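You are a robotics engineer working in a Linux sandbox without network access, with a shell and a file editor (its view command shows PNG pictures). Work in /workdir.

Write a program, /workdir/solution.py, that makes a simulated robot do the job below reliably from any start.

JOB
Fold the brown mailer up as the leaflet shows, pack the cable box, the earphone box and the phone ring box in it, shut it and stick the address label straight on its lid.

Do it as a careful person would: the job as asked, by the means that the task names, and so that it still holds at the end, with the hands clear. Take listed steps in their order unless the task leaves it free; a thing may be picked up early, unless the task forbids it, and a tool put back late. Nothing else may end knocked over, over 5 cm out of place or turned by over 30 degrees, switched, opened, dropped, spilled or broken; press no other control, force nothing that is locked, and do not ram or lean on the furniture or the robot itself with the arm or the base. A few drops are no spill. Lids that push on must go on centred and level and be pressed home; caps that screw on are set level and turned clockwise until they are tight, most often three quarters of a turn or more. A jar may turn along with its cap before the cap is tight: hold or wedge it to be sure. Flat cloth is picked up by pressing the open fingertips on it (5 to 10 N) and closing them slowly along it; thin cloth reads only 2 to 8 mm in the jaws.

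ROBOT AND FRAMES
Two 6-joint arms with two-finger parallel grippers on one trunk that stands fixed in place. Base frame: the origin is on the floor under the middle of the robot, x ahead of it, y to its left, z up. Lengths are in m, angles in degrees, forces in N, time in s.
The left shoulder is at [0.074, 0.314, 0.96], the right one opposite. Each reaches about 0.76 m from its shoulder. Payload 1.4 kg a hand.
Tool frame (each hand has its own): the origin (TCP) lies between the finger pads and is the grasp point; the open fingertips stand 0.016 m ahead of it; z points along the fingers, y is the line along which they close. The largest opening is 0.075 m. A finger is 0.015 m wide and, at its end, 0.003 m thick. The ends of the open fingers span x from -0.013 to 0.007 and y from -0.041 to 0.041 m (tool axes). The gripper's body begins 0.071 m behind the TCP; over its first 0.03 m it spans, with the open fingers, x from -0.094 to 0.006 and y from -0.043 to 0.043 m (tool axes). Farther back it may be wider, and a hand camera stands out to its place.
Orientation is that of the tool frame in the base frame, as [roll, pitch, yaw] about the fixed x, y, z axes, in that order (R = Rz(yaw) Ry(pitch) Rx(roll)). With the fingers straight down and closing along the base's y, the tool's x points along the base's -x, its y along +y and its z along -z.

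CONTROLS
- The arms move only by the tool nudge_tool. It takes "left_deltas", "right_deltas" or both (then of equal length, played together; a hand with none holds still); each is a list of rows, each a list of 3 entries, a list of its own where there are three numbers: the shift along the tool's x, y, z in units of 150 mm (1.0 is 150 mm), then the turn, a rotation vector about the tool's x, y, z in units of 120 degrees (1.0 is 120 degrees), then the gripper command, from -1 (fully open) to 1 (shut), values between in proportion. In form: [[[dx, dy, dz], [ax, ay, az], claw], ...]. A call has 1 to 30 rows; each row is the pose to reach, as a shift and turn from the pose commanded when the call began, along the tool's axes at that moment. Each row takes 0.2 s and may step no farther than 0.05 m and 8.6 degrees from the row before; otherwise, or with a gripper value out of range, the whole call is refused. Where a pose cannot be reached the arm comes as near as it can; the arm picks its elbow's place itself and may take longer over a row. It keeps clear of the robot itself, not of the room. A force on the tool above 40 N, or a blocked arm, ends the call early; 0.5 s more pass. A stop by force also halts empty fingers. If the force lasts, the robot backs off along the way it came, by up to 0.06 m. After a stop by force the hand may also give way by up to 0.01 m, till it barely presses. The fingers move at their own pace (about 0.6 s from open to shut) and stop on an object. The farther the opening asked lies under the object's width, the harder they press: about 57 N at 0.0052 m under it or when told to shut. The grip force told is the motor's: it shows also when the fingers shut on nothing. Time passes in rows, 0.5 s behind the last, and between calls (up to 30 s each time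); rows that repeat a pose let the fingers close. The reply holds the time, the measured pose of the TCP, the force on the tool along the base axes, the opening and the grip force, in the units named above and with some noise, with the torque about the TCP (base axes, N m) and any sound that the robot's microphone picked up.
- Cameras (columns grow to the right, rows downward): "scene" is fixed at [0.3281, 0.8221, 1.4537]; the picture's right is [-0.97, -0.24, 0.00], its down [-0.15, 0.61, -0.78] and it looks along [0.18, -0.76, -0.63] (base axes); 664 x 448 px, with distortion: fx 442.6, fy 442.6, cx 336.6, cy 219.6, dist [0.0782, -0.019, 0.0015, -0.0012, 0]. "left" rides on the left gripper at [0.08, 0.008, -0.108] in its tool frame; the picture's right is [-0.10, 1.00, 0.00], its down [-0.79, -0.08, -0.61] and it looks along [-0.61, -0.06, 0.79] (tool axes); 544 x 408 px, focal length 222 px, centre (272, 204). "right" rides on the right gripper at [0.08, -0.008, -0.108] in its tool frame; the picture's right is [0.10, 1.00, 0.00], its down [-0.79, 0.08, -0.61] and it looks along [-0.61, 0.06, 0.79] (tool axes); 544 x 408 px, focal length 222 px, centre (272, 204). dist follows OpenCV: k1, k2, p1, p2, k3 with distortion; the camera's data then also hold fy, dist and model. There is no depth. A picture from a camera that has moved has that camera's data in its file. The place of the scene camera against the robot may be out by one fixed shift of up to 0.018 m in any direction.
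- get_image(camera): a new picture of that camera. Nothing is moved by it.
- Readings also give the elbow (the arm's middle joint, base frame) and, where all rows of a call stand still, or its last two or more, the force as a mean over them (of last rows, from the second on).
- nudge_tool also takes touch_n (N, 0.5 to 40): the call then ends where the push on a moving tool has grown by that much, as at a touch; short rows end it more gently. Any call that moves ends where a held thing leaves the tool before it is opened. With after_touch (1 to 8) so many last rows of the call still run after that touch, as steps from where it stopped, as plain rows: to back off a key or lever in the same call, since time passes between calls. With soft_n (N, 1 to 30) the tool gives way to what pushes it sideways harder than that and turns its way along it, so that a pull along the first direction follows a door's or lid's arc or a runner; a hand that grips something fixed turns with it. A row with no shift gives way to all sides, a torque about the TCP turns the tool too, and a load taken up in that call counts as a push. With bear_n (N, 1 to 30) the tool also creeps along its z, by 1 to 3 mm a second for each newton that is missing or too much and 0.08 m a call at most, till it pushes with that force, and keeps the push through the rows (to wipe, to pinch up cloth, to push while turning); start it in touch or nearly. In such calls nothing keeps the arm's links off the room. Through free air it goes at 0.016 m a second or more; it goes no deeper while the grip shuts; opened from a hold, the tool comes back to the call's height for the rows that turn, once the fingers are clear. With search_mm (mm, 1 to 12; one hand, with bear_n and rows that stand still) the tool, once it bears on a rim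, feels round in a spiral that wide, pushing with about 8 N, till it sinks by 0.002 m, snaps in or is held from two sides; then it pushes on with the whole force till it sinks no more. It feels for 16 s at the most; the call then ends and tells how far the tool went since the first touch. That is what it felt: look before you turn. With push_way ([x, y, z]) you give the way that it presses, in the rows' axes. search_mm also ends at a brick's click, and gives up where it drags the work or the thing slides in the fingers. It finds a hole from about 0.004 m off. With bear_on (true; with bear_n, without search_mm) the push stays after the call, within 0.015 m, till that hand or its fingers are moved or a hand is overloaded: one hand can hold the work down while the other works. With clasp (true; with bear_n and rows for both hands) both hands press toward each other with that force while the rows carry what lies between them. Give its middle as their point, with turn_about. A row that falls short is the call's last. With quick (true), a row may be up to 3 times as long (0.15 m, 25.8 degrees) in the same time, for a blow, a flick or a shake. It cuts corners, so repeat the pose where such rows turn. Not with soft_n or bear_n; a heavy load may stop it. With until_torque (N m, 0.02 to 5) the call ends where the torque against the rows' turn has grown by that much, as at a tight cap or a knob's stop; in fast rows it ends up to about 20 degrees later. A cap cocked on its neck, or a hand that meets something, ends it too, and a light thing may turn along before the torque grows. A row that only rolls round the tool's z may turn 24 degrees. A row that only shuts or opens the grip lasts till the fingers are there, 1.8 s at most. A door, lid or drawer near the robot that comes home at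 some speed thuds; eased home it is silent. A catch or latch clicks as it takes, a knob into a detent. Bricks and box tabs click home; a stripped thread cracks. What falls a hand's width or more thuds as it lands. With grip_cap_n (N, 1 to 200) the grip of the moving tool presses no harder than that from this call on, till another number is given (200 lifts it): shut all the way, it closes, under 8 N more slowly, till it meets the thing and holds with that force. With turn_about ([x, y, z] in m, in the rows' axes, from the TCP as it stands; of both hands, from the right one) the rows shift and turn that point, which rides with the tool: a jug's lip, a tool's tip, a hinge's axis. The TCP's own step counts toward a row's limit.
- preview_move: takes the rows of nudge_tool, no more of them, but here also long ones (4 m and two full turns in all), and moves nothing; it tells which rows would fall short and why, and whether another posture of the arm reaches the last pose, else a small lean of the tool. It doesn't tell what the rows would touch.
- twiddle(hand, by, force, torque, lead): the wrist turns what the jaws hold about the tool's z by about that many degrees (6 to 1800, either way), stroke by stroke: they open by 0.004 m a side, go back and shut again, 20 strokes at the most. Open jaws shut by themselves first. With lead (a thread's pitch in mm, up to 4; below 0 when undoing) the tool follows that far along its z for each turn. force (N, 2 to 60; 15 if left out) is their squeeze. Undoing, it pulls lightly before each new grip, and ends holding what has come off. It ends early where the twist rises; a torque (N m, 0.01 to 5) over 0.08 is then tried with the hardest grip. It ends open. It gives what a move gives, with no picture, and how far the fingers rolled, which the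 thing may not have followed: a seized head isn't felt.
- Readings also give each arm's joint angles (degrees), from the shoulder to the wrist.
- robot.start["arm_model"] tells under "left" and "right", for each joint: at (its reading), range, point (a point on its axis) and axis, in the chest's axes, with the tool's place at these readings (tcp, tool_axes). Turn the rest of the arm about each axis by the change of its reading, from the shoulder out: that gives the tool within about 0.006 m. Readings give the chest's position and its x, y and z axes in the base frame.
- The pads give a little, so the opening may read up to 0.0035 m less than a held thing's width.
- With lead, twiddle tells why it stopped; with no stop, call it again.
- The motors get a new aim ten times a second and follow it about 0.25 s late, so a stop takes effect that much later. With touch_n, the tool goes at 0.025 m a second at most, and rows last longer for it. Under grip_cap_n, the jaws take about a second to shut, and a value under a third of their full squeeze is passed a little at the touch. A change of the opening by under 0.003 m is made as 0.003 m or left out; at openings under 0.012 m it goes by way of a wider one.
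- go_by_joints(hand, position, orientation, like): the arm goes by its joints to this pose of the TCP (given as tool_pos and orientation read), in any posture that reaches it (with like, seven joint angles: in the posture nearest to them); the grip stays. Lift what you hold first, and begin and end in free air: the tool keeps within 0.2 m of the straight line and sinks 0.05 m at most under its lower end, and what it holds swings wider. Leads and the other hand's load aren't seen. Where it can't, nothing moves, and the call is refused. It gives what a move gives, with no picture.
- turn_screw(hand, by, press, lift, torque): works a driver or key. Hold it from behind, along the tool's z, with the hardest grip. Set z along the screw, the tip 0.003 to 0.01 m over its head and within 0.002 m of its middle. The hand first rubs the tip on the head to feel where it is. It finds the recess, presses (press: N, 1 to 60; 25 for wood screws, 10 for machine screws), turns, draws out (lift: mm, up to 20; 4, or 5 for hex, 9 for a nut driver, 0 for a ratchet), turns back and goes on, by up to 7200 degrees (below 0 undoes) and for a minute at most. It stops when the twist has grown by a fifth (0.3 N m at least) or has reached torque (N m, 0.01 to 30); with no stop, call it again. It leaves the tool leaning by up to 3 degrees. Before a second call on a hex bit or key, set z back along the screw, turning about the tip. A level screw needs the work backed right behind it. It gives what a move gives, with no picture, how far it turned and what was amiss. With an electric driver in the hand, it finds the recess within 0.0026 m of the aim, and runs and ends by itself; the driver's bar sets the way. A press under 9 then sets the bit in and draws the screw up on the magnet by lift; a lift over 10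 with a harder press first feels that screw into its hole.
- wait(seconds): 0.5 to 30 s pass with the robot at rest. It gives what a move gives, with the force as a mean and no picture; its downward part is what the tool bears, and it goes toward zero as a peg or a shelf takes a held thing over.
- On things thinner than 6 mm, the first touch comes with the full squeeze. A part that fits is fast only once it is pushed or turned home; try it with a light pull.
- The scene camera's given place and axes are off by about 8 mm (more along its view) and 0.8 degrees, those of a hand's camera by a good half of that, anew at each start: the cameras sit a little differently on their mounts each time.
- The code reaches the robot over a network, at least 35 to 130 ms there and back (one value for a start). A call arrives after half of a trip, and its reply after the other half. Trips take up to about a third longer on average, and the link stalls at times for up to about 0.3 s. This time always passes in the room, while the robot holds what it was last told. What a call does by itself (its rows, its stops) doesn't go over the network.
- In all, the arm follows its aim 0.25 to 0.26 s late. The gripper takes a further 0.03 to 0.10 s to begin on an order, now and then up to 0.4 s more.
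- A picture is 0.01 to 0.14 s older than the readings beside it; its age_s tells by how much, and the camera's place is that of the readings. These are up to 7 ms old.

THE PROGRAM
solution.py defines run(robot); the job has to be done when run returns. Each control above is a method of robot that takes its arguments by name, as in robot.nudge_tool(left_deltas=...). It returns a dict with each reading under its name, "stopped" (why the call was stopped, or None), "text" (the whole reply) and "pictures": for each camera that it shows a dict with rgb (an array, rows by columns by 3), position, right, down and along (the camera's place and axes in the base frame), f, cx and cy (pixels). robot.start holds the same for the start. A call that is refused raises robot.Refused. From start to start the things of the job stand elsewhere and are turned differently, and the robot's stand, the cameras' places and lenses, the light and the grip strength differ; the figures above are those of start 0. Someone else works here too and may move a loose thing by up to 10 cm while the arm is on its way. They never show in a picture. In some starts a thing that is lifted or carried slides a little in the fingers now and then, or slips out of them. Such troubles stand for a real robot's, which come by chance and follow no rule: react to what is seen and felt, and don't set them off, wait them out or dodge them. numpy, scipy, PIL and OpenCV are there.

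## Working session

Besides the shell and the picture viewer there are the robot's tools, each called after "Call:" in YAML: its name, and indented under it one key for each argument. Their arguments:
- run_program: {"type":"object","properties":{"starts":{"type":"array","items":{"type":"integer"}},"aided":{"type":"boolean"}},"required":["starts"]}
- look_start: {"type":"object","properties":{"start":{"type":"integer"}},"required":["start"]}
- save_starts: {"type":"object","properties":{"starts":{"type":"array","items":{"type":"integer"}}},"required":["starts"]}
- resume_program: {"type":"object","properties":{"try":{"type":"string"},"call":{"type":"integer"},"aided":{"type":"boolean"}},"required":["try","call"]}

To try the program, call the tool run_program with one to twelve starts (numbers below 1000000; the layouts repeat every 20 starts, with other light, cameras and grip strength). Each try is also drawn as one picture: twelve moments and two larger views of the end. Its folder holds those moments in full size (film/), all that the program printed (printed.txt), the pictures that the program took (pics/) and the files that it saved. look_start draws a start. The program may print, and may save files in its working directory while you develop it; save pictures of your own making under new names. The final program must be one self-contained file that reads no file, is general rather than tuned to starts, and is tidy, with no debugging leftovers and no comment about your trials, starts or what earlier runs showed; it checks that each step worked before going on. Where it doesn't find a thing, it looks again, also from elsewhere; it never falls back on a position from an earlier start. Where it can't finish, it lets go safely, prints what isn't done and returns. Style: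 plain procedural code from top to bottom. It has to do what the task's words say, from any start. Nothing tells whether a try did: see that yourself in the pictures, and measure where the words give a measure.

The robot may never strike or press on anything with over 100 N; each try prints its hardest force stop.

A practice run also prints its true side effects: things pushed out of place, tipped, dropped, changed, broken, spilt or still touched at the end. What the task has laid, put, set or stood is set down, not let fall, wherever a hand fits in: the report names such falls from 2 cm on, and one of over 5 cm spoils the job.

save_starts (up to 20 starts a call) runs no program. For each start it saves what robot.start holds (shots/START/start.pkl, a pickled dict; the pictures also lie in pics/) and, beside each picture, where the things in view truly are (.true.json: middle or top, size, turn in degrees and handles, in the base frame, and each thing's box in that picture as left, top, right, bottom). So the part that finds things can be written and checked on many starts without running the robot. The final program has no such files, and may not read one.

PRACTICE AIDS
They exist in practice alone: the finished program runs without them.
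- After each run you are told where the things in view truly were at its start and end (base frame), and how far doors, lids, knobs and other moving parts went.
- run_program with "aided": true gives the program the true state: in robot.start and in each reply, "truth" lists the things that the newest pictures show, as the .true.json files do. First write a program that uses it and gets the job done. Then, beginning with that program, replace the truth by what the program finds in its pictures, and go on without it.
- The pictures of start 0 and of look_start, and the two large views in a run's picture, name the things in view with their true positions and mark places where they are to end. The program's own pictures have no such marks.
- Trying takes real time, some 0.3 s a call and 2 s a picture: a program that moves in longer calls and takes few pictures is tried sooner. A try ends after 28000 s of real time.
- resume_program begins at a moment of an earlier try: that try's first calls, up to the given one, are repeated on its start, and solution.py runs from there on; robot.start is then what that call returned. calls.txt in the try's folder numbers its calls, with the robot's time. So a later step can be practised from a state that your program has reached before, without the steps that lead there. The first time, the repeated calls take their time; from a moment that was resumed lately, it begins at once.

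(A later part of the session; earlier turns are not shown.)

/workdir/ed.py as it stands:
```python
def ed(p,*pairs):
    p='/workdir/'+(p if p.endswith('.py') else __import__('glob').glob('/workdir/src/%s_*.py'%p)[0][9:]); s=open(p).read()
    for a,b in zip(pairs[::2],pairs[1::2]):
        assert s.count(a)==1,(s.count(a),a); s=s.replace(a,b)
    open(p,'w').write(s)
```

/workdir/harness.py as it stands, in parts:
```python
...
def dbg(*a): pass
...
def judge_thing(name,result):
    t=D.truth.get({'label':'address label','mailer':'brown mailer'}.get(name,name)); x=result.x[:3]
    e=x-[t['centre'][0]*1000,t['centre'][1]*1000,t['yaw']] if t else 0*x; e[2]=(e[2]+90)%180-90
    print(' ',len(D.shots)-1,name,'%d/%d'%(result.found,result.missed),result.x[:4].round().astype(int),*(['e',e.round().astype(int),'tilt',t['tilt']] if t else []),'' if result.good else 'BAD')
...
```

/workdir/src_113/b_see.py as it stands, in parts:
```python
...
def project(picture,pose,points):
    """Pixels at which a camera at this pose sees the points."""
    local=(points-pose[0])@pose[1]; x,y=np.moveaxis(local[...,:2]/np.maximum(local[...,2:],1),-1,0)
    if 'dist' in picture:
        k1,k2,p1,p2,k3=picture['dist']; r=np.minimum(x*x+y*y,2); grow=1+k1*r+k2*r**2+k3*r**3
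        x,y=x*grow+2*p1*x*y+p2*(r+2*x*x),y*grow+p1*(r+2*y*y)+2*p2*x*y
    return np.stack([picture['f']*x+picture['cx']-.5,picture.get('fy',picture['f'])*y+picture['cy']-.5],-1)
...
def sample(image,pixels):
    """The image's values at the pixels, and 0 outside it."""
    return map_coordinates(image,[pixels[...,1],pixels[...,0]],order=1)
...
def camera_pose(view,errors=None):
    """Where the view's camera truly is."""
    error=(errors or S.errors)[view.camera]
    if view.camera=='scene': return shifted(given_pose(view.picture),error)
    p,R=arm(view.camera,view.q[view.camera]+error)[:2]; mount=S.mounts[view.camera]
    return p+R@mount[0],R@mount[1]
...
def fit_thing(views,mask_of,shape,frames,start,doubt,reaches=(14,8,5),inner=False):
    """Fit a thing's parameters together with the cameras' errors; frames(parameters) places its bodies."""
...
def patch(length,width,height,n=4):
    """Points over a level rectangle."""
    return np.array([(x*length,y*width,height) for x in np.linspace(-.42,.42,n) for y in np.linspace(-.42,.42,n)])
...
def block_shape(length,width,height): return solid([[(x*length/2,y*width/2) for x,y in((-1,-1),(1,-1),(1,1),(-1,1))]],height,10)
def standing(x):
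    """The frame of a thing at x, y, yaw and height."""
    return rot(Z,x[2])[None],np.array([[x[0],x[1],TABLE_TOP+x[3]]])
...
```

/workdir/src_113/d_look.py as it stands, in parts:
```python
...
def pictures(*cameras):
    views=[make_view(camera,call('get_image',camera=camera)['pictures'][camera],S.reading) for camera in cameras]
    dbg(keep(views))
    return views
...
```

```bash
cd /workdir && cat mk.sh && cat x1.py && cat k19.py && cat src/i_run.py && diff -r src src_113 | head -200
```

```text
#!/bin/bash
# usage: mk.sh "args of dev_run" [override.py]
cd /workdir; mkdir -p snap; n=snap/$(date +%d%H%M%S).py; cat src/[a-z]_*.py harness.py $2 > $n; if [ -z "$2" ]; then echo "BUILT='mk.sh'" >> $n; fi; echo "def run(robot): dev_run(robot,$1)" >> $n; cp $n solution.py; python3 -c "import ast;ast.parse(open('solution.py').read())"
def restore(robot):
    begin(robot); note('start',robot.start)
    st,D.n,k,D.truth=pickle.load(open('/workdir/st/n_551.90_0_0.pkl','rb')); vars(S).update(st)
    for h in HANDS: S.aims[h].width=opening(h); stand_still(h)
    park(*HANDS); look()
    return k
STEPS=[(globals()[f.__name__],*a) for f,*a in STEPS]
from dv import *
def job(d):
    sh=pickle.load(open(d+'/shots.pkl','rb')); out=[]
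    for i,s in enumerate(sh):
        if not s['tag'].startswith('is_packed'): continue
        views=load(s); name=[n for n in ITEMS if n in S.tried][-1]
        mask,size,ends,_,spot,_=ITEMS[name]; origin,frame=work_frame(); wanted=np.r_[(origin+frame@[*spot,0])[:2],S.place[2]+90*(not ends),3]
        r=fit_thing(views,mask,block_shape(*size),standing,wanted,[5,5,6,1],(18,10,6)); (turn,),(foot,)=standing(r.x)
        cov=[(sample(mask(v),project(v.picture,camera_pose(v),patch(*size,7)@turn.T+foot))>0).mean() for v in views]
        t=s['truth'][name]['centre']; there=np.linalg.norm(np.array(t[:2])*1000-wanted[:2])<40
        out.append('%s%s %d %.2f %.2f'%(name[0],'' if there else '(NO)',r.found,*cov))
    return d[5:]+' '+' | '.join(out)
for d in sorted(glob.glob('runs/101_*')+glob.glob('runs/103_*')+glob.glob('runs/112_*')+glob.glob('runs/119_*')):
    if os.path.exists(d+'/shots.pkl'): print(job(d))
"## The job"
STEPS=[(calibrate,),(survey,),(square_up,),(lift_flap,),(push_flap,),(fold_back,),(fold_front,),(press_walls,),*[(step,h) for h in HANDS for step in(fold_ears,crease_side,roll_side)],(ready_box,),*[(pack,name) for name in ITEMS],(ready_lid,),(fold_flap,),(fold_wing,'right'),(fold_wing,'left'),(shut_lid,),(stick_label,)]
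def begin(robot):
    vars(S).update(robot=robot,reading=robot.start,tries=1,aims={},clicked=False,grips={},locked={},load=None,way_back={},labelled=False,tried=set(),stirred={},worked=set(),guesses=[],flat_place=None,box_place=None,fold=dict.fromkeys(FOLDS,0),mounts={},wood={},obstacles={})
    S.errors={camera:np.zeros(6) for camera in CAMERAS}; S.usual=np.zeros(18); S.doubt=np.diag(np.r_[[1.2]*12,[8]*3,[.7]*3]**2); work_at(0,0,0)
    for h in HANDS: stand_still(h)
def back_away(h):
    """Draw a hand back along its fingers and up; a box in the left hand stays in it."""
    s=SIDE[h]; p,R=where(h); width=S.aims[h].width if opening(h)<1 or h=='left' and S.load else min(opening(h)+14,75)
    def path(way,last):
        back=p-way*R[:,2]; up=np.maximum(back,(-999,-999,110)); out=np.maximum(up*[s,1,1],(180,-999,160))*[s,1,1]
        return [aim(h,spot,R,width) for spot in(p,p,back,up)]+[aim(h,out,last,width)]
    def margins(option): return [min(room(h,goal,width)[:2]) for goal in path(*option)]+[5+option[0]/10-(option[1] is not R)]
    go(h,*path(*best(itertools.product((60,40,20,0),(R,hand(45*s,30))),margins)),step=20)
def withdraw():
    """Let go of the mailer and take both hands away from it."""
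    for h in HANDS[::-1]:
        try:
            let_go(h)
            if where(h)[0][2]<200 or abs(where(h)[0][0])<180: back_away(h)
        except Trouble as trouble: print('The %s hand did not get clear: %s.'%(h,trouble))
    park(*HANDS)
    dbg(print('   sync',*[(S.aims[h].command[0]-read_pose(h,S.reading)[0]).round() for h in HANDS]))
def attempt(step,*arguments):
    """Do a step; where it does not work, stand back, see how things are and try again."""
    S.worked=set()
    for tries in range(1,4):
        S.tries=tries
        try:
            if tries>1:
                withdraw()
                if S.place.any(): look(lost=True)
            put_back()
            return step(*arguments)
        except Trouble as trouble:
            print('%s, try %d: %s.'%(step.__name__,tries,trouble))
            dbg(snag(trouble))
    raise Trouble('%s did not work'%step.__name__)
def give_up():
    """Put back what is in the hands and stand clear."""
    try:
        withdraw()
        for h,way in S.way_back.items():
            go(h,*way,step=15); width=min(opening(h)+14,75)
            go(h,*[SimpleNamespace(**vars(goal)|{'width':width}) for goal in(way[-1],*way[::-1])],step=15); park(h)
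    except Trouble as trouble: print('The hands did not get clear: %s.'%trouble)
def run(robot):
    begin(robot)
    for k,step in enumerate(STEPS):
        try: attempt(*step)
        except Trouble:
            give_up(); print('Not done:',', '.join(' '.join([job.__name__.replace('_',' '),*parts]) for job,*parts in STEPS[k:]))
            return
    print('The mailer is folded, packed, shut and labelled.')
diff -r src/e_hold.py src_113/e_hold.py
13c13
< def pin(h,spots,push,pull,path,folds,moment=0*Z,high=90,headings=(0,45,90)):
---
> def pin(h,spots,push,pull,path,folds,twist=0,high=90,headings=(0,45,90)):
19c19
<     go(h,aim(h,where(h)[0],R,force=force,moment=moment),step=12)
---
>     go(h,aim(h,where(h)[0],R,force=force,moment=twist*Z),step=12)
diff -r src/f_walls.py src_113/f_walls.py
94c94
<     pin('left',[(x,38,75) for x in(-45,-65,-90)],30,-squeeze[:2]/2,[at_edge(angle,pitch,squeeze) for angle in(0,30)],[lifted(30)],-500*Z,60,[0])
---
>     pin('left',[(x,38,75) for x in(-45,-65,-90)],30,-squeeze[:2]/2,[at_edge(angle,pitch,squeeze) for angle in(0,30)],[lifted(30)],-500,60,[0])
105c105
<     pin('left',[(-58,y,56) for y in(0,-5)],25,(0,1),[under_flap(a,1) for a in(50,78)],[lifted(80)],250*Y)
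---
>     pin('left',[(-58,y,56) for y in(0,-5)],21,(0,1),[under_flap(a,1) for a in(50,78)],[lifted(80)])
diff -r src/g_pack.py src_113/g_pack.py
9,26c9,10
< def find_near(views,name,place,*known):
<     result=find_block(views,*ITEMS[name][:2],4,around(place[0],108,9),around(place[1],108,9),range(0,180,15),*known)
<     result.good=result.good or result.found>max(11,result.missed)
<     return result
< def in_the_way(name,views):
<     """The box, if any, that lies where a finger is to go, and its direction from the box that is to be taken."""
<     _,size,ends,ahead,*_=ITEMS[name]; origin,frame=work_frame()
<     for other in[*ITEMS][[*ITEMS].index(name)+1:]:
<         result=find_near(views,other,origin); (turn,),(foot,)=standing(result.x)
<         x,y,_=((block_shape(*ITEMS[other][1]).pieces[:,0]@turn.T+foot-origin)@frame).T
<         if result.good and((abs(abs(x)-size[not ends]/2-10)<11)&(abs(y+ahead+6)<20)).any(): return other,unit((foot-origin)*[1,1,0])
< def set_aside(name,direction):
<     h='left'; p,R,_=grip(name); spot=p+24*direction@work_frame()[1]; width=min(opening(h)+10,75)
<     dbg(print('   set aside',name,direction))
<     go(h,aim(h,p+3*Z,R),aim(h,spot+3*Z,R),aim(h,spot,R),step=8)
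<     go(h,*[aim(h,spot+up,R,width) for up in(0*Z,0*Z,30*Z,80*Z-40*R[:,2])],step=20,grip_cap_n=200)
< def grip(name):
<     """Close the left hand on a box; returns the fingertips' place, the hand's orientation and the box's middle."""
---
> def pick(name):
>     """Take a box with the left hand; returns its middle and its axes in the tool frame."""
33c17
<     for _ in range(5):
---
>     for _ in range(4):
37c21,22
<         go(h,high,step=40); go(h,aim(h,p+30*Z,R),step=20); views=pictures(h,'scene'); result=find_near(views,name,found,found)
---
>         go(h,high,step=40); go(h,aim(h,p+30*Z,R),step=20)
>         result=find_block(pictures(h,'scene'),mask,size,4,around(found[0],108,9),around(found[1],108,9),range(0,180,15),found)
39,42c24,26
<         require(result.good,'the %s was not seen from close by'%name); adopt(result)
<         change=result.x-found; change[2]=(change[2]+90)%180-90; found=found+change; work_at(*found[:2],yaw+change[2])
<         neighbour=in_the_way(name,views)
<         if np.linalg.norm(change[:3])<10 and not neighbour: break
---
>         require(result.good or result.found>max(11,result.missed),'the %s was not seen from close by'%name); adopt(result)
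>         change=result.x-found; change[2]=(change[2]+90)%180-90; found=found+change
>         if np.linalg.norm(change[:3])<10: break
44,46c28,29
<         if neighbour: set_aside(*neighbour)
<     else: raise Trouble('the %s does not lie free'%name)
<     p[2]=found[3]+6; trim=settle(h,p+20*Z,R)*[1,1,0]; go(h,aim(h,p+trim,R),step=8); go(h,*[aim(h,p+trim,R,0)]*2,grip_cap_n=12)
---
>     work_at(*found[:2],yaw+change[2]); p[2]=found[3]+6; trim=settle(h,p+20*Z,R); go(h,aim(h,p+trim*[1,1,0],R),step=8)
>     go(h,*[aim(h,p+trim*[1,1,0],R,0)]*2,grip_cap_n=12); tool,axes=where(h,0*Z)
48,51d30
<     return p,R,(found[3]+size[2]/2)*Z
< def pick(name):
<     """Lift a box out of the tray; returns its middle and its axes in the tool frame."""
<     h='left'; p,R,middle=grip(name); tool,axes=where(h,0*Z); ends=ITEMS[name][2]
53c32
<     return (middle-tool)@axes*[1,0,1],axes.T@rot(Z,90*(not ends))
---
>     return ((found[3]+size[2]/2)*Z-tool)@axes*[1,0,1],axes.T@rot(Z,90*(not ends))
```

```bash
cd /workdir && cat src/b_see.py && cat src/d_look.py
```

```text
"## Cameras"
"# The outer and inner outline of an open finger as its own hand's camera sees it."
FINGER_OUTER=np.array([(6.4,39.6,11.2),(6.5,40.4,6.3),(6.5,41.5,.2),(6.6,42.6,-7),(6.8,44.4,-15.5),(6.9,48,-24),(7,51.9,-33.7),(7.1,55.9,-43.4),(7.2,59.6,-53.1)])
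FINGER_INNER=np.array([(3.7,37.3,14.8),(-1.5,36.6,13),(-6.9,36.6,9.9),(-11.4,36.8,5.1),(-16.8,36.8,-1),(-23,37.1,-8.2),(-29.2,37.5,-15.5),(-36.2,37.9,-24),(-43.9,38.4,-32.5)])
def project(picture,pose,points):
    """Pixels at which a camera at this pose sees the points."""
    local=(points-pose[0])@pose[1]; x,y=np.moveaxis(local[...,:2]/np.maximum(local[...,2:],1),-1,0)
    if 'dist' in picture:
        k1,k2,p1,p2,k3=picture['dist']; r=np.minimum(x*x+y*y,2); grow=1+k1*r+k2*r**2+k3*r**3
        x,y=x*grow+2*p1*x*y+p2*(r+2*x*x),y*grow+p1*(r+2*y*y)+2*p2*x*y
    return np.stack([picture['f']*x+picture['cx']-.5,picture.get('fy',picture['f'])*y+picture['cy']-.5],-1)
def given_pose(picture):
    u,_,v=np.linalg.svd(np.array([picture['right'],picture['down'],picture['along']]).T)
    return 1000*np.array(picture['position']),u@v
def shifted(pose,by): return pose[0]+by[:3],Rotation.from_rotvec(by[3:],degrees=True).as_matrix()@pose[1]
def sample(image,pixels):
    """The image's values at the pixels, and 0 outside it."""
    return map_coordinates(image,[pixels[...,1],pixels[...,0]],order=1)
def peak_offset(before,peak,after): return np.clip(.5*(before-after)/(before-2*peak+after-1e-9),-1,1)
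def find_mount(h,picture):
    """Pose of a hand's camera in its tool frame, from the outlines of the open fingers."""
    s=SIDE[h]; right=unit(np.array([.0974*s,.9952,0])); along=np.array([-.6093,.0596*s,.7908]); along=unit(along-right*(along@right))
    drawn=np.array([79.8,-8*s,-107.8]),np.array([right,np.cross(along,right),along]).T
    image=cv2.GaussianBlur(picture['rgb'][...,0]**.7,(0,0),.7); steps=np.linspace(0,8,25)
    points=np.array([np.array([np.interp(steps,range(9),c) for c in outline.T]).T*[1,k,1]-.46*Y for k in(1,-1) for outline in(FINGER_OUTER,FINGER_INNER)])
    def pixels(by): return project(picture,shifted(drawn,by),points)
    normals=unit(np.gradient(pixels(np.zeros(6)),axis=1))[...,::-1]*[1,-1]*np.array([1,-1,-1,1])[:,None,None]
    def contrast(by): at=pixels(by); return np.clip(sample(image,at+1.5*normals)-sample(image,at-1.5*normals),-5,5).sum()
    by=max((np.r_[drawn[1]@shift,0,0,0] for shift in itertools.product(range(-10,11),range(-10,11),(-9,-4.5,0,4.5,9))),key=contrast)
    for reach in(3,2,2):
        at,t=pixels(by),np.arange(-reach,reach+.01,.25)
        slope=gaussian_filter1d(sample(image,at[:,:,None]+t[:,None]*normals[:,:,None]),2,axis=2,order=1)
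        k=slope[...,1:-1].argmax(2)[...,None]+1; near=[np.take_along_axis(slope,k+i,2)[...,0] for i in(-1,0,1)]
        edges=at+normals*(t[k[...,0]]+.25*peak_offset(*near))[...,None]; weight=np.clip(near[1]/.6,0,1)/.3
        def misfit(x): return np.r_[(((pixels(x)-edges)*normals).sum(2)*weight).ravel(),x[:3]/4,x[3:]/.17]
        by=least_squares(misfit,by,loss='soft_l1').x
    return shifted(drawn,by)
def make_view(camera,picture,reading):
    """A picture with its log brightness, its two log colour ratios and the joint angles that go with it."""
    rgb=picture['rgb'].astype(np.float32); log=np.log(cv2.GaussianBlur(rgb,(0,0),.9)+3)
    return SimpleNamespace(camera=camera,picture=picture,light=np.log(rgb.mean(2)+6),red=log[...,0]-log[...,1],yellow=log[...,1]-log[...,2],q={h:joints(h,*read_pose(h,reading)) for h in HANDS},width={h:1000*reading[h+'_gripper_width'] for h in HANDS})
def camera_pose(view,errors=None):
    """Where the view's camera truly is."""
    error=(errors or S.errors)[view.camera]
    if view.camera=='scene': return shifted(given_pose(view.picture),error)
    p,R=arm(view.camera,view.q[view.camera]+error)[:2]; mount=S.mounts[view.camera]
    return p+R@mount[0],R@mount[1]
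"## Fitting shapes to pictures"
def solid(outlines,height,piece=14):
    """Flat convex bodies: their faces as planes, and their edges cut into short pieces."""
    planes,pieces,owners=[],[],[]
    for k,outline in enumerate(outlines):
        normals,offsets=sides_of(outline); faces=[(0,0,1,height),(0,0,-1,0),*np.c_[normals,0*offsets,offsets]]
        planes.append(faces+[faces[0]]*(10-len(faces))); corners=np.array(outline,float)
        edges=[(np.r_[a,z],np.r_[b,z]) for a,b in zip(corners,np.roll(corners,1,0)) for z in(0,height)]
        if height>8: edges+=[(np.r_[a,0],np.r_[a,height]) for a in corners]
        for a,b in edges:
            cuts=np.linspace(a,b,int(np.linalg.norm(b-a)/piece+1.5)); pieces+=zip(cuts,cuts[1:]); owners+=[k]*(len(cuts)-1)
    return SimpleNamespace(planes=np.array(planes,float),pieces=np.array(pieces),owners=np.array(owners))
def moved_planes(planes,R,t):
    normals=planes[...,:3]@R.transpose(0,2,1)
    return np.concatenate([normals,planes[...,3:]+normals@t[...,None]],2)
def block_planes(shape,pad):
    centres,axes,halves=shape
    return moved_planes(np.concatenate([np.tile(np.r_[np.eye(3),-np.eye(3)],(len(halves),1,1)),np.tile(halves+pad,2)[...,None]],2),axes,centres)
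def arm_planes(view):
    """The faces of the robot's parts, which hide what lies behind them."""
    out=[block_planes(TRUNK,0)]
    for h in HANDS:
        p,R=arm(h,view.q[h]+S.errors[h])[:2]; w=view.width[h]/2; own=h==view.camera; pad=1.5 if own else 6
        fingers=np.array([[(1,0,0,6.5+pad),(0,0,1,16+pad),(0,-k,0,pad-w),(0,k,.25,w+7+pad),(-.75,0,.66,12.5+pad),(0,0,-1,72)] for k in(1,-1)])
        out+=[block_planes(some(arm_blocks(h,p,R,75),[3] if own else slice(3,None)),pad),moved_planes(fingers,np.array([R,R]),np.array([p,p]))]
    return np.concatenate(out)
def first_hit(eye,points,planes,shrink=0):
    """Where the rays from the eye through the points first meet a body, in parts of the way to each point."""
    flat=planes.reshape(-1,4).astype(np.float32); rate=(points-eye).astype(np.float32)@flat[:,:3].T+np.float32(1e-9)
    t=((flat[:,3]-shrink-flat[:,:3]@eye).astype(np.float32)/rate).reshape(len(points),*planes.shape[:2]); leaving=(rate>0).reshape(t.shape)
    enter,leave=np.where(leaving,0,t).max(2),np.where(leaving,t,np.inf).min(2)
    return np.where(enter<leave,enter,np.inf).min(1)
def edge_clues(view,pose,planes,ends,mask,reach,inner):
    """For each piece of edge in view: its number, its normal in the picture, and likely edges along that normal."""
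    eye,middle=pose[0],ends.mean(1); pixels=project(view.picture,pose,ends); centre=pixels.mean(1); depth=(middle-eye)@pose[1][:,2]
    along=pixels[:,1]-pixels[:,0]; normal=unit(along)[:,::-1]*[1,-1]; size=np.array(mask.shape[::-1])
    seen=np.flatnonzero((depth>40)&(centre>3).all(1)&(centre<size-4).all(1)&(np.linalg.norm(along,axis=1)>1.5))
    seen=seen[first_hit(eye,middle[seen],planes,.3)>1-1/depth[seen]]
    pixel=normal[seen]@pose[1][:,:2].T*(depth[seen]/view.picture['f'])[:,None]; arms=arm_planes(view)
    def covered(bodies,offsets,limit): return np.array([first_hit(eye,middle[seen]+k*pixel,bodies)<limit for k in offsets])
    left2,left,right,right2=covered(planes,(-2.5,-.3,.3,2.5),9); thick=covered(planes,(-6,6),9).any(0)
    outline=(left&left2&~right&~right2)|(right&right2&~left&~left2)
    keep=(outline|(inner&left&right&left2&right2))&~covered(arms,(-2,2),np.where(outline,1.3,1)).any(0)
    seen,outline=seen[keep],outline[keep]; normal=normal[seen]*np.where(left[keep],1,-1)[:,None]
    t=np.arange(-reach-4,reach+4.1,.5); line=centre[seen,None,None]+t[:,None,None]*normal[:,None,None]+np.linspace(-.4,.4,5)[:,None]*along[seen,None,None]
    inside,light=sample(mask,line).mean(2),sample(view.light,line).mean(2)
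    step=-gaussian_filter1d(inside,2.6,order=1)*3.6*np.clip(np.roll(inside,5,1)+.5,0,1)*np.clip(.5-np.roll(inside,-5,1),0,1)
    shade=np.hypot(gaussian_filter1d(light,1.8,order=1)*25,np.maximum(gaussian_filter1d(light,4)-gaussian_filter1d(light,1.5),0)*25)
    shade=.5*np.tanh(shade)*np.clip(np.minimum(np.roll(inside,6,1),np.roll(inside,-6,1))+.3,0,1)
    strength=np.where(outline[:,None],step,shade); before,peak,after=strength[:,7:-9],strength[:,8:-8],strength[:,9:-7]
    order=np.argsort(np.where((peak>before)&(peak>=after),-peak,0),1)[:,:5]
    offsets=np.take_along_axis(t[8:-8]+.5*peak_offset(before,peak,after),order,1)
    weights=np.take_along_axis(np.where((peak>before)&(peak>=after),np.clip(peak,0,1)**2,0),order,1)
    known=(abs(inside[:,abs(t)<5]).mean(1)>.5)&thick[keep]
    return SimpleNamespace(seen=seen,normal=normal,offsets=offsets,weights=weights,outline=outline&known,noise=np.hypot(.8,view.picture['f']/depth[seen]),centre=centre[seen])
def fit(views,masks,shape,place,start,covariance,reaches,inner=False):
    """Adjust a shape's parameters, and any camera errors behind them, until its edges lie on those of the pictures.

    place(x) gives the bodies' frames and the views' camera poses. The result also counts the pieces of outline
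    that were found and missed, and weighs the evidence of all edges.
    """
    x,prior=start.copy(),np.linalg.inv(covariance); free=np.flatnonzero(np.diag(covariance)>1e-5)
    def edges(R,t): return shape.pieces@R[shape.owners].transpose(0,2,1)+t[shape.owners,None]
    for reach in reaches:
        R,t,poses=place(x); ends,planes=edges(R,t),moved_planes(shape.planes,R,t)
        clues=[edge_clues(view,pose,planes,ends,mask,reach,inner and reach<12) for view,pose,mask in zip(views,poses,masks)]
        def across(x):
            R,t,poses=place(x); middles=edges(R,t).mean(1)
            return np.concatenate([(project(view.picture,pose,middles[c.seen])*c.normal).sum(1) for view,pose,c in zip(views,poses,clues)])
        here=across(x); slopes=np.zeros((len(here),len(x)))
        for k in free: slopes[:,k]=(across(x+.05*np.eye(len(x))[k])-here)/.05
        offsets,weights,outline,noise=[np.concatenate([getattr(c,name) for c in clues]) for name in('offsets','weights','outline','noise')]
        spread=np.minimum(((slopes@covariance)*slopes).sum(1),(reach/2)**2); change=np.zeros(len(x))
        for cooling in .55**np.arange(9):
            variance=noise**2+cooling*spread; likely=weights*np.exp(-.5*(offsets-(slopes@change)[:,None])**2/variance[:,None])
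            share=likely/(likely.sum(1,keepdims=True)+.03); trust=.5/variance
            information=slopes.T@(slopes*(trust*share.sum(1))[:,None])+prior
            change=np.linalg.solve(information,slopes.T@(trust*(share*offsets).sum(1))+prior@(start-x))
        x=x+change
    found=share.sum(1)>.5
    dbg(setattr(S,'clues',(clues,found,slopes@change)))
    evidence=(np.log((likely.sum(1)+.03)/.1)*np.where(outline,1,.5)).sum()-(x-start)@prior@(x-start)
    evidence+=.15*sum(covered_area(view,pose,planes,mask) for view,pose,mask in zip(views,poses,masks))
    return SimpleNamespace(x=x,covariance=np.linalg.inv(information),found=(outline&found).sum(),missed=(outline&~found).sum(),evidence=evidence)
CAMERAS=('left','right','scene')
"# How far each camera error may stray between two looks; the joints have some play."
PLAY=np.diag(np.r_[[.25]*12,[.3]*3,[.02]*3]**2)
def fit_thing(views,mask_of,shape,frames,start,doubt,reaches=(14,8,5),inner=False):
    """Fit a thing's parameters together with the cameras' errors; frames(parameters) places its bodies."""
    n=len(start); covariance=np.zeros((n+18,n+18)); covariance[:n,:n]=np.diag(np.square(doubt)); covariance[n:,n:]=S.doubt+PLAY
    def errors(x): return dict(zip(CAMERAS,x[n:].reshape(3,6)))
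    def place(x): return *frames(x[:n]),[camera_pose(view,errors(x)) for view in views]
    result=fit(views,[mask_of(view) for view in views],shape,place,np.r_[start,S.usual],covariance,reaches,inner)
    result.errors,result.doubt,result.x=errors(result.x),result.covariance[n:,n:],result.x[:n]
    result.good=result.found>=6 and result.missed<.3*result.found
    return result
def passable(result):
    """Whether the best fit to be had will do; a background of the thing's own colour hides some of its outline."""
    return result.found>=6 and result.missed<(.25+.15*S.tries)*result.found
def adopt(result):
    """Work with the camera errors of this fit from now on, and let them correct the usual ones."""
    S.errors=result.errors; gain=S.doubt@np.linalg.inv(S.doubt+PLAY)
    S.usual=S.usual+gain@(np.concatenate([S.errors[c] for c in CAMERAS])-S.usual)
    S.doubt=S.doubt-gain@(S.doubt+PLAY-result.doubt)@gain.T+.03*PLAY
def coarse_rays(view,pose):
    """Points on the rays through every eighth pixel, row by row."""
    picture=view.picture; v,u=np.mgrid[4:view.light.shape[0]:8,4:view.light.shape[1]:8]
    return pose[0]+np.c_[(u.ravel()-picture['cx'])/picture['f'],(v.ravel()-picture['cy'])/picture['f'],np.ones(u.size)]@pose[1].T
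def covered_area(view,pose,planes,mask):
    """How much of the mask the bodies explain; what they cover outside it counts against them."""
    rays=coarse_rays(view,pose); hit=first_hit(pose[0],rays,planes); covered=np.isfinite(hit)
    return mask[4::8,4::8].ravel()[covered]@np.isinf(first_hit(pose[0],rays[covered],arm_planes(view)))
def unhidden(view,mask):
    """The mask, with 0 wherever an arm is in the way."""
    pose=camera_pose(view); free=np.isinf(first_hit(pose[0],coarse_rays(view,pose),arm_planes(view))).reshape(mask[4::8,4::8].shape)
    return np.pad(mask*cv2.resize(free*1.,mask.shape[::-1]),1)
def search(views,parts,xs,ys,yaws):
    """The pose (x, y, yaw) on the table at which a pattern of (mask, points, weight) parts is seen best."""
    places=np.array([(x,y,TABLE_TOP) for x in xs for y in ys]); scores=np.zeros((len(yaws),len(places)))
    for view in views:
        pose=camera_pose(view); shown=first_hit(pose[0],places,block_planes(S.obstacles.get('leaflet',TRUNK),0))>1
        for mask_of,points,weight in parts:
            mask=unhidden(view,cv2.GaussianBlur(mask_of(view),(0,0),1.5))
            for k,yaw in enumerate(yaws):
                pixels=project(view.picture,pose,places[:,None]+points@rot(Z,yaw).T)+1.5
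                u,v=np.moveaxis(np.clip(pixels,0,np.array(mask.shape[::-1])-1).astype(int),-1,0); scores[k]+=weight*mask[v,u].mean(1)*shown
    k,i=np.unravel_index(scores.argmax(),scores.shape)
    return np.r_[places[i,:2],yaws[k]]
def around(middle,span,step): return middle+np.arange(-span,span+.1,step)
def patch(length,width,height,n=4):
    """Points over a level rectangle."""
    return np.array([(x*length,y*width,height) for x in np.linspace(-.42,.42,n) for y in np.linspace(-.42,.42,n)])
def border(length,width,height,n=5):
    """Points along the sides of a level rectangle."""
    return np.array([(x*length,y*width,height) for t in np.linspace(-.4,.4,n) for k in(-.5,.5) for x,y in((t,k),(k,t))])
def block_shape(length,width,height): return solid([[(x*length/2,y*width/2) for x,y in((-1,-1),(1,-1),(1,1),(-1,1))]],height,10)
def standing(x):
    """The frame of a thing at x, y, yaw and height."""
    return rot(Z,x[2])[None],np.array([[x[0],x[1],TABLE_TOP+x[3]]])
"## Colours"
def table_grid(view,height=0,step=5):
    """Points spread over the table's front part, and their pixels."""
    x,y=np.meshgrid(np.arange(120,800,step),np.arange(-650,700,step),indexing='ij'); points=np.stack([x,y,0*x+TABLE_TOP+height],-1)
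    return points,project(view.picture,camera_pose(view),points)
def learn_wood(view):
    """Note the table's colour in this camera; all other colours are told from it."""
    pixels=table_grid(view)[1]; red,yellow,light=[sample(image,pixels).ravel() for image in(view.red,view.yellow,view.light)]
    wood=(light>3.9)&(yellow-red>.15); counts,edges=np.histogram(red[wood],np.arange(-.2,.4,.01))
    wood&=abs(red-edges[gaussian_filter1d(counts*1.,1.5).argmax()]-.005)<.03
    S.wood[view.camera]=np.median(red[wood]),np.median(yellow[wood])
def tint(view): return view.red-S.wood[view.camera][0],view.yellow-S.wood[view.camera][1],cv2.GaussianBlur(view.light,(0,0),.8)
def all_of(*tests): return np.clip(np.minimum.reduce(tests),-1,1)
def card_mask(view):
    """1 where the picture shows card, -1 where it shows something else, and 0 where it is too dark to tell."""
    red,_,light=tint(view)
    return all_of((red-.0425)/.034,(.36-red)/.04)*np.clip((light-3.3)/.4,0,1)
def blue_mask(view):
    red,yellow,_=tint(view)
    return all_of((-.76-red-yellow)/.12)
def orange_mask(view):
    red,yellow,_=tint(view)
    return all_of((red-.22)/.08,(yellow-.6*red+.3)/.1)
def white_mask(view):
    red,yellow,light=tint(view)
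    return all_of((-.17-yellow)/.05,np.maximum(np.minimum((red+yellow+.425)/.035,(light-3.95)/.15),(light-4.75)/.15),(red+yellow+.6)/.05)
def label_mask(view):
    """White that is brighter than the table."""
    red,yellow,light=tint(view); wood=np.median(np.r_[4.6,light[(abs(red)<.03)&(abs(yellow)<.05)&(light>3.5)]])
    return all_of((-.15-yellow)/.06,(cv2.morphologyEx(light,cv2.MORPH_CLOSE,np.ones((3,3)))-wood-.05)/.2)
def slate_mask(view):
    """The dark, bluish grey of the tray and the feeder."""
    red,yellow,light=tint(view)
    return all_of((-.38-red-yellow)/.06,(4.6-light)/.2)
def paper_mask(view):
    red,yellow,light=tint(view)
    return all_of((red+yellow+.35)/.03,np.maximum((-.1-yellow)/.05,(red-.04)/.03),(light-4.2)/.2)
"## Looking"
MAILER=solid([panel[3] for panel in PANELS.values()],3)
FOLDS=['rock','roll','up']+HINGES
def pictures(*cameras):
    views=[make_view(camera,call('get_image',camera=camera)['pictures'][camera],S.reading) for camera in cameras]
    dbg(keep(views))
    return views
def mailer_points(): origin,frame=work_frame(); return sheet(S.fold)@frame.T+origin
def mailer_frames(x):
    turn=rot(Z,x[2]); R,t=map(np.array,zip(*panel_frames(dict(zip(FOLDS,x[3:]))).values()))
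    return turn@R,t@turn.T+[*x[:2],TABLE_TOP]
def fit_mailer(views,place,fold,moved=(),shift=6,reaches=(14,8,5)):
    """Fit the mailer from a guess; the hinges that were just moved are the least sure."""
    doubt=[shift,shift,shift/2]+[9 if name in moved else 2.5 if name in HINGES else .6 for name in FOLDS]
    return fit_thing(views,card_mask,MAILER,mailer_frames,np.r_[place,[fold.get(name,0) for name in FOLDS]],doubt,reaches,True)
def search_mailer(views,fold,xs,ys,yaws):
    points=sheet(fold)
    return search(views,[(card_mask,points[::len(points)//110],1)],xs,ys,yaws)
def look(expected={},*others,lost=False):
    """Measure the mailer's place and folds, which are expected to be as given, or else as in one of the others.

    Where that does not fit, or a step was broken off, the hinges that were worked on are tried at all angles.
    """
    views=pictures(*CAMERAS); S.stirred|=expected; S.worked|=set(S.stirred)
    folds=[S.fold,*(S.guesses or[S.fold|S.stirred])] if lost else[S.fold|expected|other for other in({},*others)]
    if not lost: S.guesses=folds
    def likeliest(guesses,*loose):
        results=[fit_mailer(views,place,fold,S.stirred if lost else expected,*loose) for place,fold in guesses]
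        return max(results,key=lambda result:result.evidence+4*(result is results[0]))
    def varied(result,name,angles):
        place,fold=result.x[:3],dict(zip(FOLDS,result.x[3:]))
        return likeliest([(place,fold)]+[(place,fold|{name:angle}) for angle in angles])
    result=likeliest([(S.place,fold) for fold in folds])
    if lost or not result.good:
        x,y,yaw=S.place; guesses=[(search_mailer(views,fold,around(x,120,12),around(y,120,12),around(yaw,42,7)),fold) for fold in folds]
        result=likeliest([(S.place,folds[0])]+guesses,12,(24,14,8,5))
        for name in FOLDS:
            if name in S.worked and(lost or not result.good): result=varied(result,name,range(-45*(name[-3:]=='ear'),121,15))
        for name in('back','lid','front'):
            if not result.good: result=varied(result,name,result.x[3+FOLDS.index(name)]+np.array([-24,-12,12,24]))
    dbg(judge(result,views))
    require(passable(result),'the mailer was not seen clearly')
    adopt(result); work_at(*result.x[:3]); S.fold=dict(zip(FOLDS,result.x[3:]))|{'roll':0,'up':0}|S.locked
    S.stirred,S.guesses={},[]
    if S.fold['rock']<8: S.fold['rock']=0
    for h in S.grips: note_grip(h,S.grips[h][0])
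def locate(name,h,finder):
    """Look for a thing from one place after another."""
    for x,y,turn in((270,330,30),(300,360,-10),(330,220,-30),(350,440,30),(330,120,0)):
        go(h,in_base(h,(x,-y*SIDE[h],984),rot(Z,turn*SIDE[h])@DOWN),step=45); result=finder(pictures(h,'scene'))
        dbg(judge_thing(name,result))
        if result.good: return result
    raise Trouble('the %s was not found'%name)
def find_blank(views): return fit_mailer(views,search_mailer(views,{},range(200,520,12),range(-170,180,12),around(-90,60,6)),{},(),12,(24,14,8,5))
def find_block(views,mask_of,size,foot,xs,ys,yaws,*known):
    """Search a part of the table for a block of one colour, and measure its x, y, yaw and height above the table."""
    length,width,height=size; top=foot+height
    guess=search(views,[(mask_of,patch(length,width,top),1),(mask_of,border(length+26,width+26,top),-.7)],xs,ys,yaws)
    guesses=[np.r_[guess+[0,0,turn],foot] for turn in(0,90) if turn==0 or np.ptp(yaws)>90]+list(known)
    return max((fit_thing(views,mask_of,block_shape(*size),standing,guess,[8,8,10,1.5],(22,14,10,6,4)) for guess in guesses),key=lambda result:result.evidence)
def held_block(h,views,mask_of,size,middle,axes):
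    """Measure how a block sits in a hand now, from its middle and its axes in the tool frame as it was taken."""
    p,R=true_pose(h); poses=[camera_pose(view) for view in views]
    def moved(x): return middle+[x[0],0,x[1]],rot(Y,x[2])@axes
    def place(x):
        centre,turn=moved(x); turn=R@turn
        return turn[None],(p+R@centre-turn[:,2]*size[2]/2)[None],poses
    result=fit(views,[mask_of(view) for view in views],block_shape(*size),place,np.zeros(3),np.diag([4.,3,5])**2,(24,14,8) if views[0].camera==h else(8,5,4))
    dbg(judge_held('',result))
    return moved(result.x*(result.found>=6))
def find_label(views): return find_block(views,label_mask,LABEL,74,range(280,620,9),range(-560,-180,9),around(-90,30,15))
def find_tray(views):
    guess=search(views,[(slate_mask,border(230,130,8),1),(slate_mask,border(285,185,8),-1)],range(220,660,14),range(130,560,14),range(0,180,10))
    return fit_thing(views,slate_mask,block_shape(250,150,14),standing,np.r_[guess,0],[12,12,8,.5],(18,10,6))
def leaning(x):
    """The frame of the leaflet at x, y and yaw."""
    return (rot(Z,x[2])@rot(X,60))[None],np.array([[x[0],x[1],TABLE_TOP]])
def find_leaflet(views):
    inside,beyond=[(border(420+grow,297+grow,0,8)+148*Y)@rot(X,60).T for grow in(-30,40)]
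    guess=search(views,[(paper_mask,inside,1),(paper_mask,beyond,-1)],range(480,820,14),range(-260,260,14),around(-90,18,6))
    result=fit_thing(views,paper_mask,solid([[(-210,0),(210,0),(210,297),(-210,297)]],2,20),leaning,guess,[15,15,5],(18,10,6))
    result.good=result.found>max(25,1.5*result.missed)
    return result
```

```bash
cd /workdir && cat harness.py && cat ed.py sm.sh chk.py && ls -la st | tail -5 && cat runs/119_start409/log.txt | tail -30
```

```text
# development hooks: truth comparison, saving of state and pictures
import glob,pickle,os,sys,time,traceback
np.set_printoptions(precision=1,suppress=True,linewidth=200)
D=SimpleNamespace(n=0,truth={},shots=[],step=0,key=None,tag='')
TRUE={'front wall':'front','back wall':'back','lid':'lid','tuck flap':'flap'}
for _h in HANDS:
    for _a,_b in(('front ear','front ear'),('back ear','back ear'),('outer wall','outer'),('wall top','top'),('inner wall','inner'),('lid wing','wing')): TRUE[_h+' '+_a]=_h+' '+_b
_print=print
def print(*a,**k):
    if 'mk.sh' in globals().get('BUILT',''):
        with open('log.txt','a') as f: _print(*a,file=f)
        if str(a[0]).startswith(('TROUBLE','real','Not done')): _print(*a)
    else: _print(*a,**k)
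def short(n): return n if ' ' not in n else ''.join(w[0] for w in n.split())
def dbg(*a): pass
def audit(*a): pass
def note(name,r):
    D.n+=1
    if name in('nudge_tool','wait'):
        f=sys._getframe(2)
        while f.f_code.co_name in('go','move','rest','settle','_rest'): f=f.f_back
        T=getattr(D,'trace',None)
        if T is None: T=D.trace=open('trace.txt','w',1)
        try: _print(D.n,'%s:%d'%(f.f_code.co_name,f.f_lineno),*['%s %s F%s w%.1f'%(h[0],where(h)[0].round().astype(int),(np.array(r[h+'_ft_force'])@work_frame()[1]).round().astype(int),opening(h)) for h in HANDS],file=T)
        except Exception: pass
    if r.get('heard'): print('   heard',r['heard'])
    if r.get('stopped'): print('   stop',r['stopped'][:70])
    new={TRUE.get(t['name'][13:],t['name']):dict(t,t=D.n) for t in r.get('truth',[])}; D.truth.update(new)
    if 'brown mailer' in new and new['brown mailer']['tilt']<2:
        b=new['brown mailer']
        for n,kids,e in(('back',('lid','left back ear','right back ear'),Y),('front',('left front ear','right front ear'),-Y),('left outer',('left top',),-X),('right outer',('right top',),X)):
            k=next((k for k in kids if k in new),None)
            if n not in new and k:
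                p=(np.array(new[k]['pivot'])-b['centre'])@rot(Z,b['yaw'])*1000; D.truth[n]=dict(t=D.n,now=(np.degrees(np.arctan2(p[2],p@e-(51.5 if e[1] else 88.3)))+90)%360-90)
def state(): return pickle.loads(pickle.dumps({k:v for k,v in vars(S).items() if k not in('robot','clues','reading')}))
def keep(views):
    f=sys._getframe(2); chain=[]
    while f and f.f_code.co_name not in('run','attempt') and len(chain)<3: chain.append(f.f_code.co_name); f=f.f_back
    D.tag='<'.join(chain)
    D.shots.append(dict(tag=D.tag,n=D.n,pics={v.camera:v.picture for v in views},read={k:v for k,v in S.reading.items() if k not in('pictures','truth','text')},truth=dict(D.truth),S=state(),args={k:v for k,v in sys._getframe(2).f_locals.items() if k in('expected','others')}))
def true_place(T):
    b=T['brown mailer']; pose=np.r_[np.array(b['centre'][:2])*1000,b['yaw']]
    if b['tilt']>30: pose[:2]+=(rot(Z,b['yaw'])@Y)[:2]*51.5*(np.cos(np.radians(b['tilt']))-1)
    return pose,b['tilt']
def verdict(result,T,n):
    out=['%d/%d'%(result.found,result.missed)]; fold=dict(zip(FOLDS,result.x[3:]))
    if 'brown mailer' not in T: return out+[result.x[:3].round(),*['%s=%.0f'%(short(k),v) for k,v in fold.items() if abs(v)>8]]
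    pose,tilt=true_place(T); out+=[pose.round().astype(int),'e',(result.x[:3]-pose).round().astype(int)]
    if tilt>1: out.append('tilt=%.0f(%+.0f)'%(tilt,fold['rock']-tilt))
    for k in HINGES:
        if k in T and T[k]['t']>n-4:
            d=fold[k]-T[k]['now']; old=D.__dict__.setdefault('shown',{})
            o=old.get(k,(0,0))
            if abs(d-o[1])>(12 if k[-3:] in('top','ner') else 5) or abs(T[k]['now']-o[0])>5: out.append('%s=%.0f(%+.0f)'%(short(k),T[k]['now'],d)); old[k]=T[k]['now'],d
    return out
def judge(result,views):
    v=verdict(result,D.truth,D.n); key=np.r_[v[1],v[3]] if len(v)>3 and isinstance(v[2],str) and v[2]=='e' else None; last=getattr(D,'last',None)
    if key is None or last is None or len(v)>4 or abs(key-last).max()>4 or not result.good or result.missed>.15*result.found: print(' ',len(D.shots)-1,D.tag[5:].split('<')[0],*v,'' if result.good else 'BAD'); D.last=key
def judge_thing(name,result):
    t=D.truth.get({'label':'address label','mailer':'brown mailer'}.get(name,name)); x=result.x[:3]
    e=x-[t['centre'][0]*1000,t['centre'][1]*1000,t['yaw']] if t else 0*x; e[2]=(e[2]+90)%180-90
    print(' ',len(D.shots)-1,name,'%d/%d'%(result.found,result.missed),result.x[:4].round().astype(int),*(['e',e.round().astype(int),'tilt',t['tilt']] if t else []),'' if result.good else 'BAD')
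def judge_held(name,result): print(' ',len(D.shots)-1,'held',name,'%d/%d'%(result.found,result.missed),result.x)
def peek(tag=''):
    views=pictures('scene'); T=D.truth
    if 'brown mailer' in T:
        pose,tilt=true_place(T); print('   peek',len(D.shots)-1,tag,pose.round().astype(int),'z%.0f tilt %.0f'%(T['brown mailer']['centre'][2]*1000,tilt),*['%s=%.0f'%(short(k),T[k]['now']) for k in HINGES if k in T and T[k]['t']==D.n and abs(T[k]['now']-S.fold[k])>11])
_rest=rest
def rest(t):
    _rest(t)
    if t>=4 and 'brown mailer' in D.truth: peek(sys._getframe(1).f_code.co_name)
def snag(e): print('   snag',['%s:%d'%(f.name,f.lineno) for f in traceback.extract_tb(e.__traceback__)][1:5]); peek('snag')
def checkpoint(k,name):
    call('wait',seconds=.5); D.step=k; print('== %d %s call %d t %.0f'%(k,name,D.n,S.reading['clock']))
    pickle.dump((state(),D.n,k,D.truth),open('/workdir/st/n_%.2f_%.0f_%.0f.pkl'%(S.reading['clock'],*1000*np.array(S.reading['chest position'][:2])),'wb'))
def restore(robot):
    begin(robot); note('start',robot.start); D.n=0
    if robot.start['clock']<.4: return 0
    def off(f): 
        a=pickle.load(open(f,'rb'))[0]['aims']
        return sum(np.linalg.norm(a[h].pose[0]-read_pose(h,robot.start)[0]) for h in HANDS)
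    fs=[f for f in glob.glob('/workdir/st/n_*.pkl') if abs(float(f.split('_')[1])-robot.start['clock'])<.26]
    f=min(fs,key=lambda f:abs(float(f.split('_')[1])-robot.start['clock'])*100+off(f)); st,D.n,k,D.truth=pickle.load(open(f,'rb')); vars(S).update(st); S.stirred=dict(S.stirred) if isinstance(S.stirred,dict) else {}; print('resumed',f)
    return k
def dev_run(robot,last=99,retry=False):
    first=restore(robot); t0=time.time(); last=last if last>=0 else first-last-1
    try:
        for k,(step,*a) in enumerate(STEPS):
            if first<=k<=last: checkpoint(k,' '.join([step.__name__,*a])); attempt(step,*a) if retry else step(*a)
        checkpoint(min(last+1,len(STEPS)),'end')
    except Trouble as e: print('TROUBLE',D.step,e,[f.name for f in traceback.extract_tb(e.__traceback__)][1:5]); pictures(*CAMERAS); give_up()
    finally: pickle.dump(D.shots,open('shots.pkl','wb')); print('real %.0f s, began %s'%(time.time()-t0,time.strftime('%H:%M:%S',time.gmtime(t0))))
def ed(p,*pairs):
    p='/workdir/'+(p if p.endswith('.py') else __import__('glob').glob('/workdir/src/%s_*.py'%p)[0][9:]); s=open(p).read()
    for a,b in zip(pairs[::2],pairs[1::2]):
        assert s.count(a)==1,(s.count(a),a); s=s.replace(a,b)
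    open(p,'w').write(s)
#!/bin/bash
# summary of a batch
for d in runs/$1_start*; do echo -n "${d#runs/}: "; grep -hE "try [0-9]|label off|put back|did not get|edged|stop .*limit|tilt [0-9]+$" $d/log.txt | sed -E 's/ +/ /g' | cut -c1-${2:-90} | tr '\n' ';' | cut -c1-${3:-600}; echo; done | grep .
import sys,glob,json,cv2,numpy as np,re,os
def crop(f,pt,half=95):
    d=json.load(open(f[:-3]+'json')); im=cv2.imread(f); R=np.array([d['right'],d['down'],d['along']]); l=R@(np.array(pt)-d['position']); s=d['f']/l[2]
    c=(d['cx']+s*l[0],d['cy']+s*l[1]); w=int(s*.3)
    return cv2.resize(cv2.getRectSubPix(im,(w,int(w*.75)),c),(240,180),interpolation=cv2.INTER_CUBIC)
def colours(im):
    b,g,r=[im[...,i].astype(float)+5 for i in range(3)]
    return min(((r>1.75*g)&(r>70)&(g>1.25*b)).sum(),((b>1.6*r)&(b>60)).sum())
T=[]
for d in sorted(glob.glob('runs/%s_start*'%sys.argv[1])):
    L=sorted(glob.glob(d+'/pics/*_left.png')); Sn=sorted(glob.glob(d+'/pics/*_scene.png')); pt=(.40,.02,.79)
    C=[crop(f,pt) for f in Sn[-32:]]; ok=[i for i,c in enumerate(C) if colours(c)>120]
    a=C[ok[-1]] if ok else C[0]*0; b=C[max(range(len(C)),key=lambda i:colours(C[i]))]; e=crop(Sn[-1],pt)
    t=(255*(np.hstack([b,a,e])/255.)**.75).astype(np.uint8); cv2.putText(t,d.split('start')[1],(3,16),0,.6,(0,255,255),2); T.append(t)
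if len(T)%2: T.append(T[0]*0)
cv2.imwrite('v/a.png',np.vstack([np.hstack(T[i:i+2]) for i in range(0,len(T),2)]))
-rw-r--r--  1 agent agent 11245 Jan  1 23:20 n_98.10_0_0.pkl
-rw-r--r--  1 agent agent 11187 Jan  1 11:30 n_98.50_-0_0.pkl
-rw-r--r--  1 agent agent 11286 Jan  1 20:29 n_99.20_-0_0.pkl
-rw-r--r--  1 agent agent 11228 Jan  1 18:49 n_99.40_0_-0.pkl
-rw-r--r--  1 agent agent 11245 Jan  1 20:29 n_99.70_-0_0.pklcat: runs/119_start409/log.txt: No such file or directory
```

```bash
cd /workdir && python3 - <<'E'
from ed import ed
ed('g',"""    result=fit_thing(pictures('left','scene'),mask,block_shape(*size),standing,wanted,[5,5,6,1],(18,10,6))
    dbg(judge_thing(name,result))
    return result.found>=8 and(abs(result.x-wanted)<(12,12,20,6)).all()""",
"""    views=pictures('left','scene'); result=fit_thing(views,mask,block_shape(*size),standing,wanted,[5,5,6,1],(18,10,6))
    dbg(judge_thing(name,result))
    (turn,),(foot,)=standing(result.x); top=patch(*size,7)@turn.T+foot
    shown=max((sample(mask(view),project(view.picture,camera_pose(view),top))>0).mean() for view in views)
    return result.found>=6 and shown>.2 and(abs(result.x-wanted)<(12,12,20,6)).all()""")
E
python3 k19.py 2>&1 | tail -32; ./mk.sh 17,True x1.py; ls runs/119_start409; cat runs/119_start409/printed.txt | tail -20
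```

```text
101_start31 c 15 0.55 0.00 | e 36 1.00 1.00 | p 32 0.43 1.00
101_start32 c 14 0.49 0.00 | e 17 1.00 0.12 | p 11 0.78 0.00
101_start33 c 15 0.49 0.00 | e 16 0.86 0.04 | p 11 0.59 0.02
101_start34 c 14 0.45 0.00 | e 17 1.00 0.33 | p 13 0.78 0.00
101_start36 c 23 0.45 0.16 | e 30 1.00 0.69 | p 19 0.71 0.47
101_start37 c 15 0.53 0.00 | e 38 1.00 1.00 | p 33 0.71 1.00
101_start39 c 16 0.55 0.02 | e 35 0.98 1.00 | p 27 0.63 0.92
103_start103 c 25 0.47 0.31 | e 32 0.96 0.98 | p 31 0.51 1.00
103_start114 c 16 0.51 0.00 | e 19 0.88 0.08 | p 13 0.76 0.00
103_start200 c 20 0.47 0.08 | e 46 1.00 1.00 | p 40 0.51 1.00
103_start202 c 17 0.65 0.08 | e 17 0.84 0.35 | p 11 0.53 0.00
103_start207 
103_start209 
103_start211 c 14 0.53 0.00 | e 39 1.00 1.00 | p 29 0.61 0.96
103_start212 c 24 0.41 0.37 | e 38 1.00 1.00 | p 32 0.73 1.00
103_start213 c 18 0.45 0.08 | e 35 0.98 1.00 | p 16 0.65 0.61
103_start215 c 17 0.55 0.00 | e(NO) 0 0.00 0.00 | e 19 1.00 0.20 | p 11 0.78 0.00
103_start216 c 17 0.53 0.00 | e 24 1.00 0.24 | p 12 0.71 0.00
103_start219 c 14 0.55 0.00 | e 32 1.00 1.00 | p 34 0.63 1.00
112_start200 c 21 0.39 0.08 | e 44 1.00 1.00 | p 39 0.59 1.00
112_start207 c 16 0.55 0.00 | e 26 1.00 0.39 | p 10 0.76 0.00
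112_start209 c 16 0.49 0.02 | e 18 0.96 0.88 | p 17 0.67 0.67
112_start216 c 17 0.47 0.00 | e 25 1.00 0.41 | p 11 0.69 0.00
112_start301 c 14 0.57 0.00 | e 35 0.98 1.00 | p 29 0.65 0.94
112_start304 c 16 0.47 0.00 | e 17 1.00 0.33 | p 11 0.73 0.00
112_start305 c 14 0.45 0.00 | e 17 1.00 0.02 | p 10 0.73 0.00
112_start306 c 28 0.47 0.43 | e 35 1.00 1.00 | p 32 0.73 1.00
112_start308 c 20 0.57 0.16 | e 22 1.00 0.29 | p 12 0.76 0.06
112_start310 c 14 0.49 0.00 | e 17 0.86 0.00 | p 10 0.57 0.00
112_start317 c 25 0.45 0.18 | e 37 0.96 1.00 | p 34 0.55 1.00
112_start318 c 15 0.47 0.10 | e 19 1.00 0.41 | p 11 0.76 0.00
119_start409 c 17 0.55 0.04 | e(NO) 7 0.00 0.00 | e 18 1.00 0.69 | p 14 0.78 0.51
calls.txt
film
film.png
pics
printed.txt
shots.pkl
solution.py
trace.txt
== 16 pack earphone box call 707 t 661
  12 earphone box 28/0 [486 277   7   4] e [-3 -4  0] tilt 0 
  13 earphone box 39/2 [485 277   6   6] e [-4 -4 -1] tilt 0 
pack, try 1: the earphone box slipped out.
   snag ['pack:906', 'require:372']
   peek 14 snag [407 -69 -99] z751 tilt 0
   sync [1. 0. 0.] [-1.  0.  1.]
  16 earphone box 7/39 [428 -94 -98   3] e [ -49 -385   58] tilt 0 BAD
  17 earphone box 48/0 [474 286  24   4] e [-3 -5  0] tilt 0 
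  18 earphone box 38/2 [473 286  24   6] e [-4 -5  0] tilt 0 
  20 held  15/0 [0.8 1.4 2.5]
  22 earphone box 18/6 [ 422 -100 -100    3] e [-6 -5 -1] tilt 0 BAD
== 17 pack phone ring box call 779 t 716
  23 phone ring box 34/0 [428 390  16   4] e [-3 -4  1] tilt 0 
  24 phone ring box 32/0 [428 390  15   5] e [-3 -4  0] tilt 0 
  26 held  14/0 [ 1.9 -1.1 -2.5]
  27 pack 107/2 [407 -69 -98] e [-7 -6 -1] front=90(-1) 
  28 phone ring box 14/11 [ 385  -94 -100    3] e [-6 -4 -1] tilt 0 BAD
== 18 end call 819 t 743
real 214 s, began 03:08:17
```

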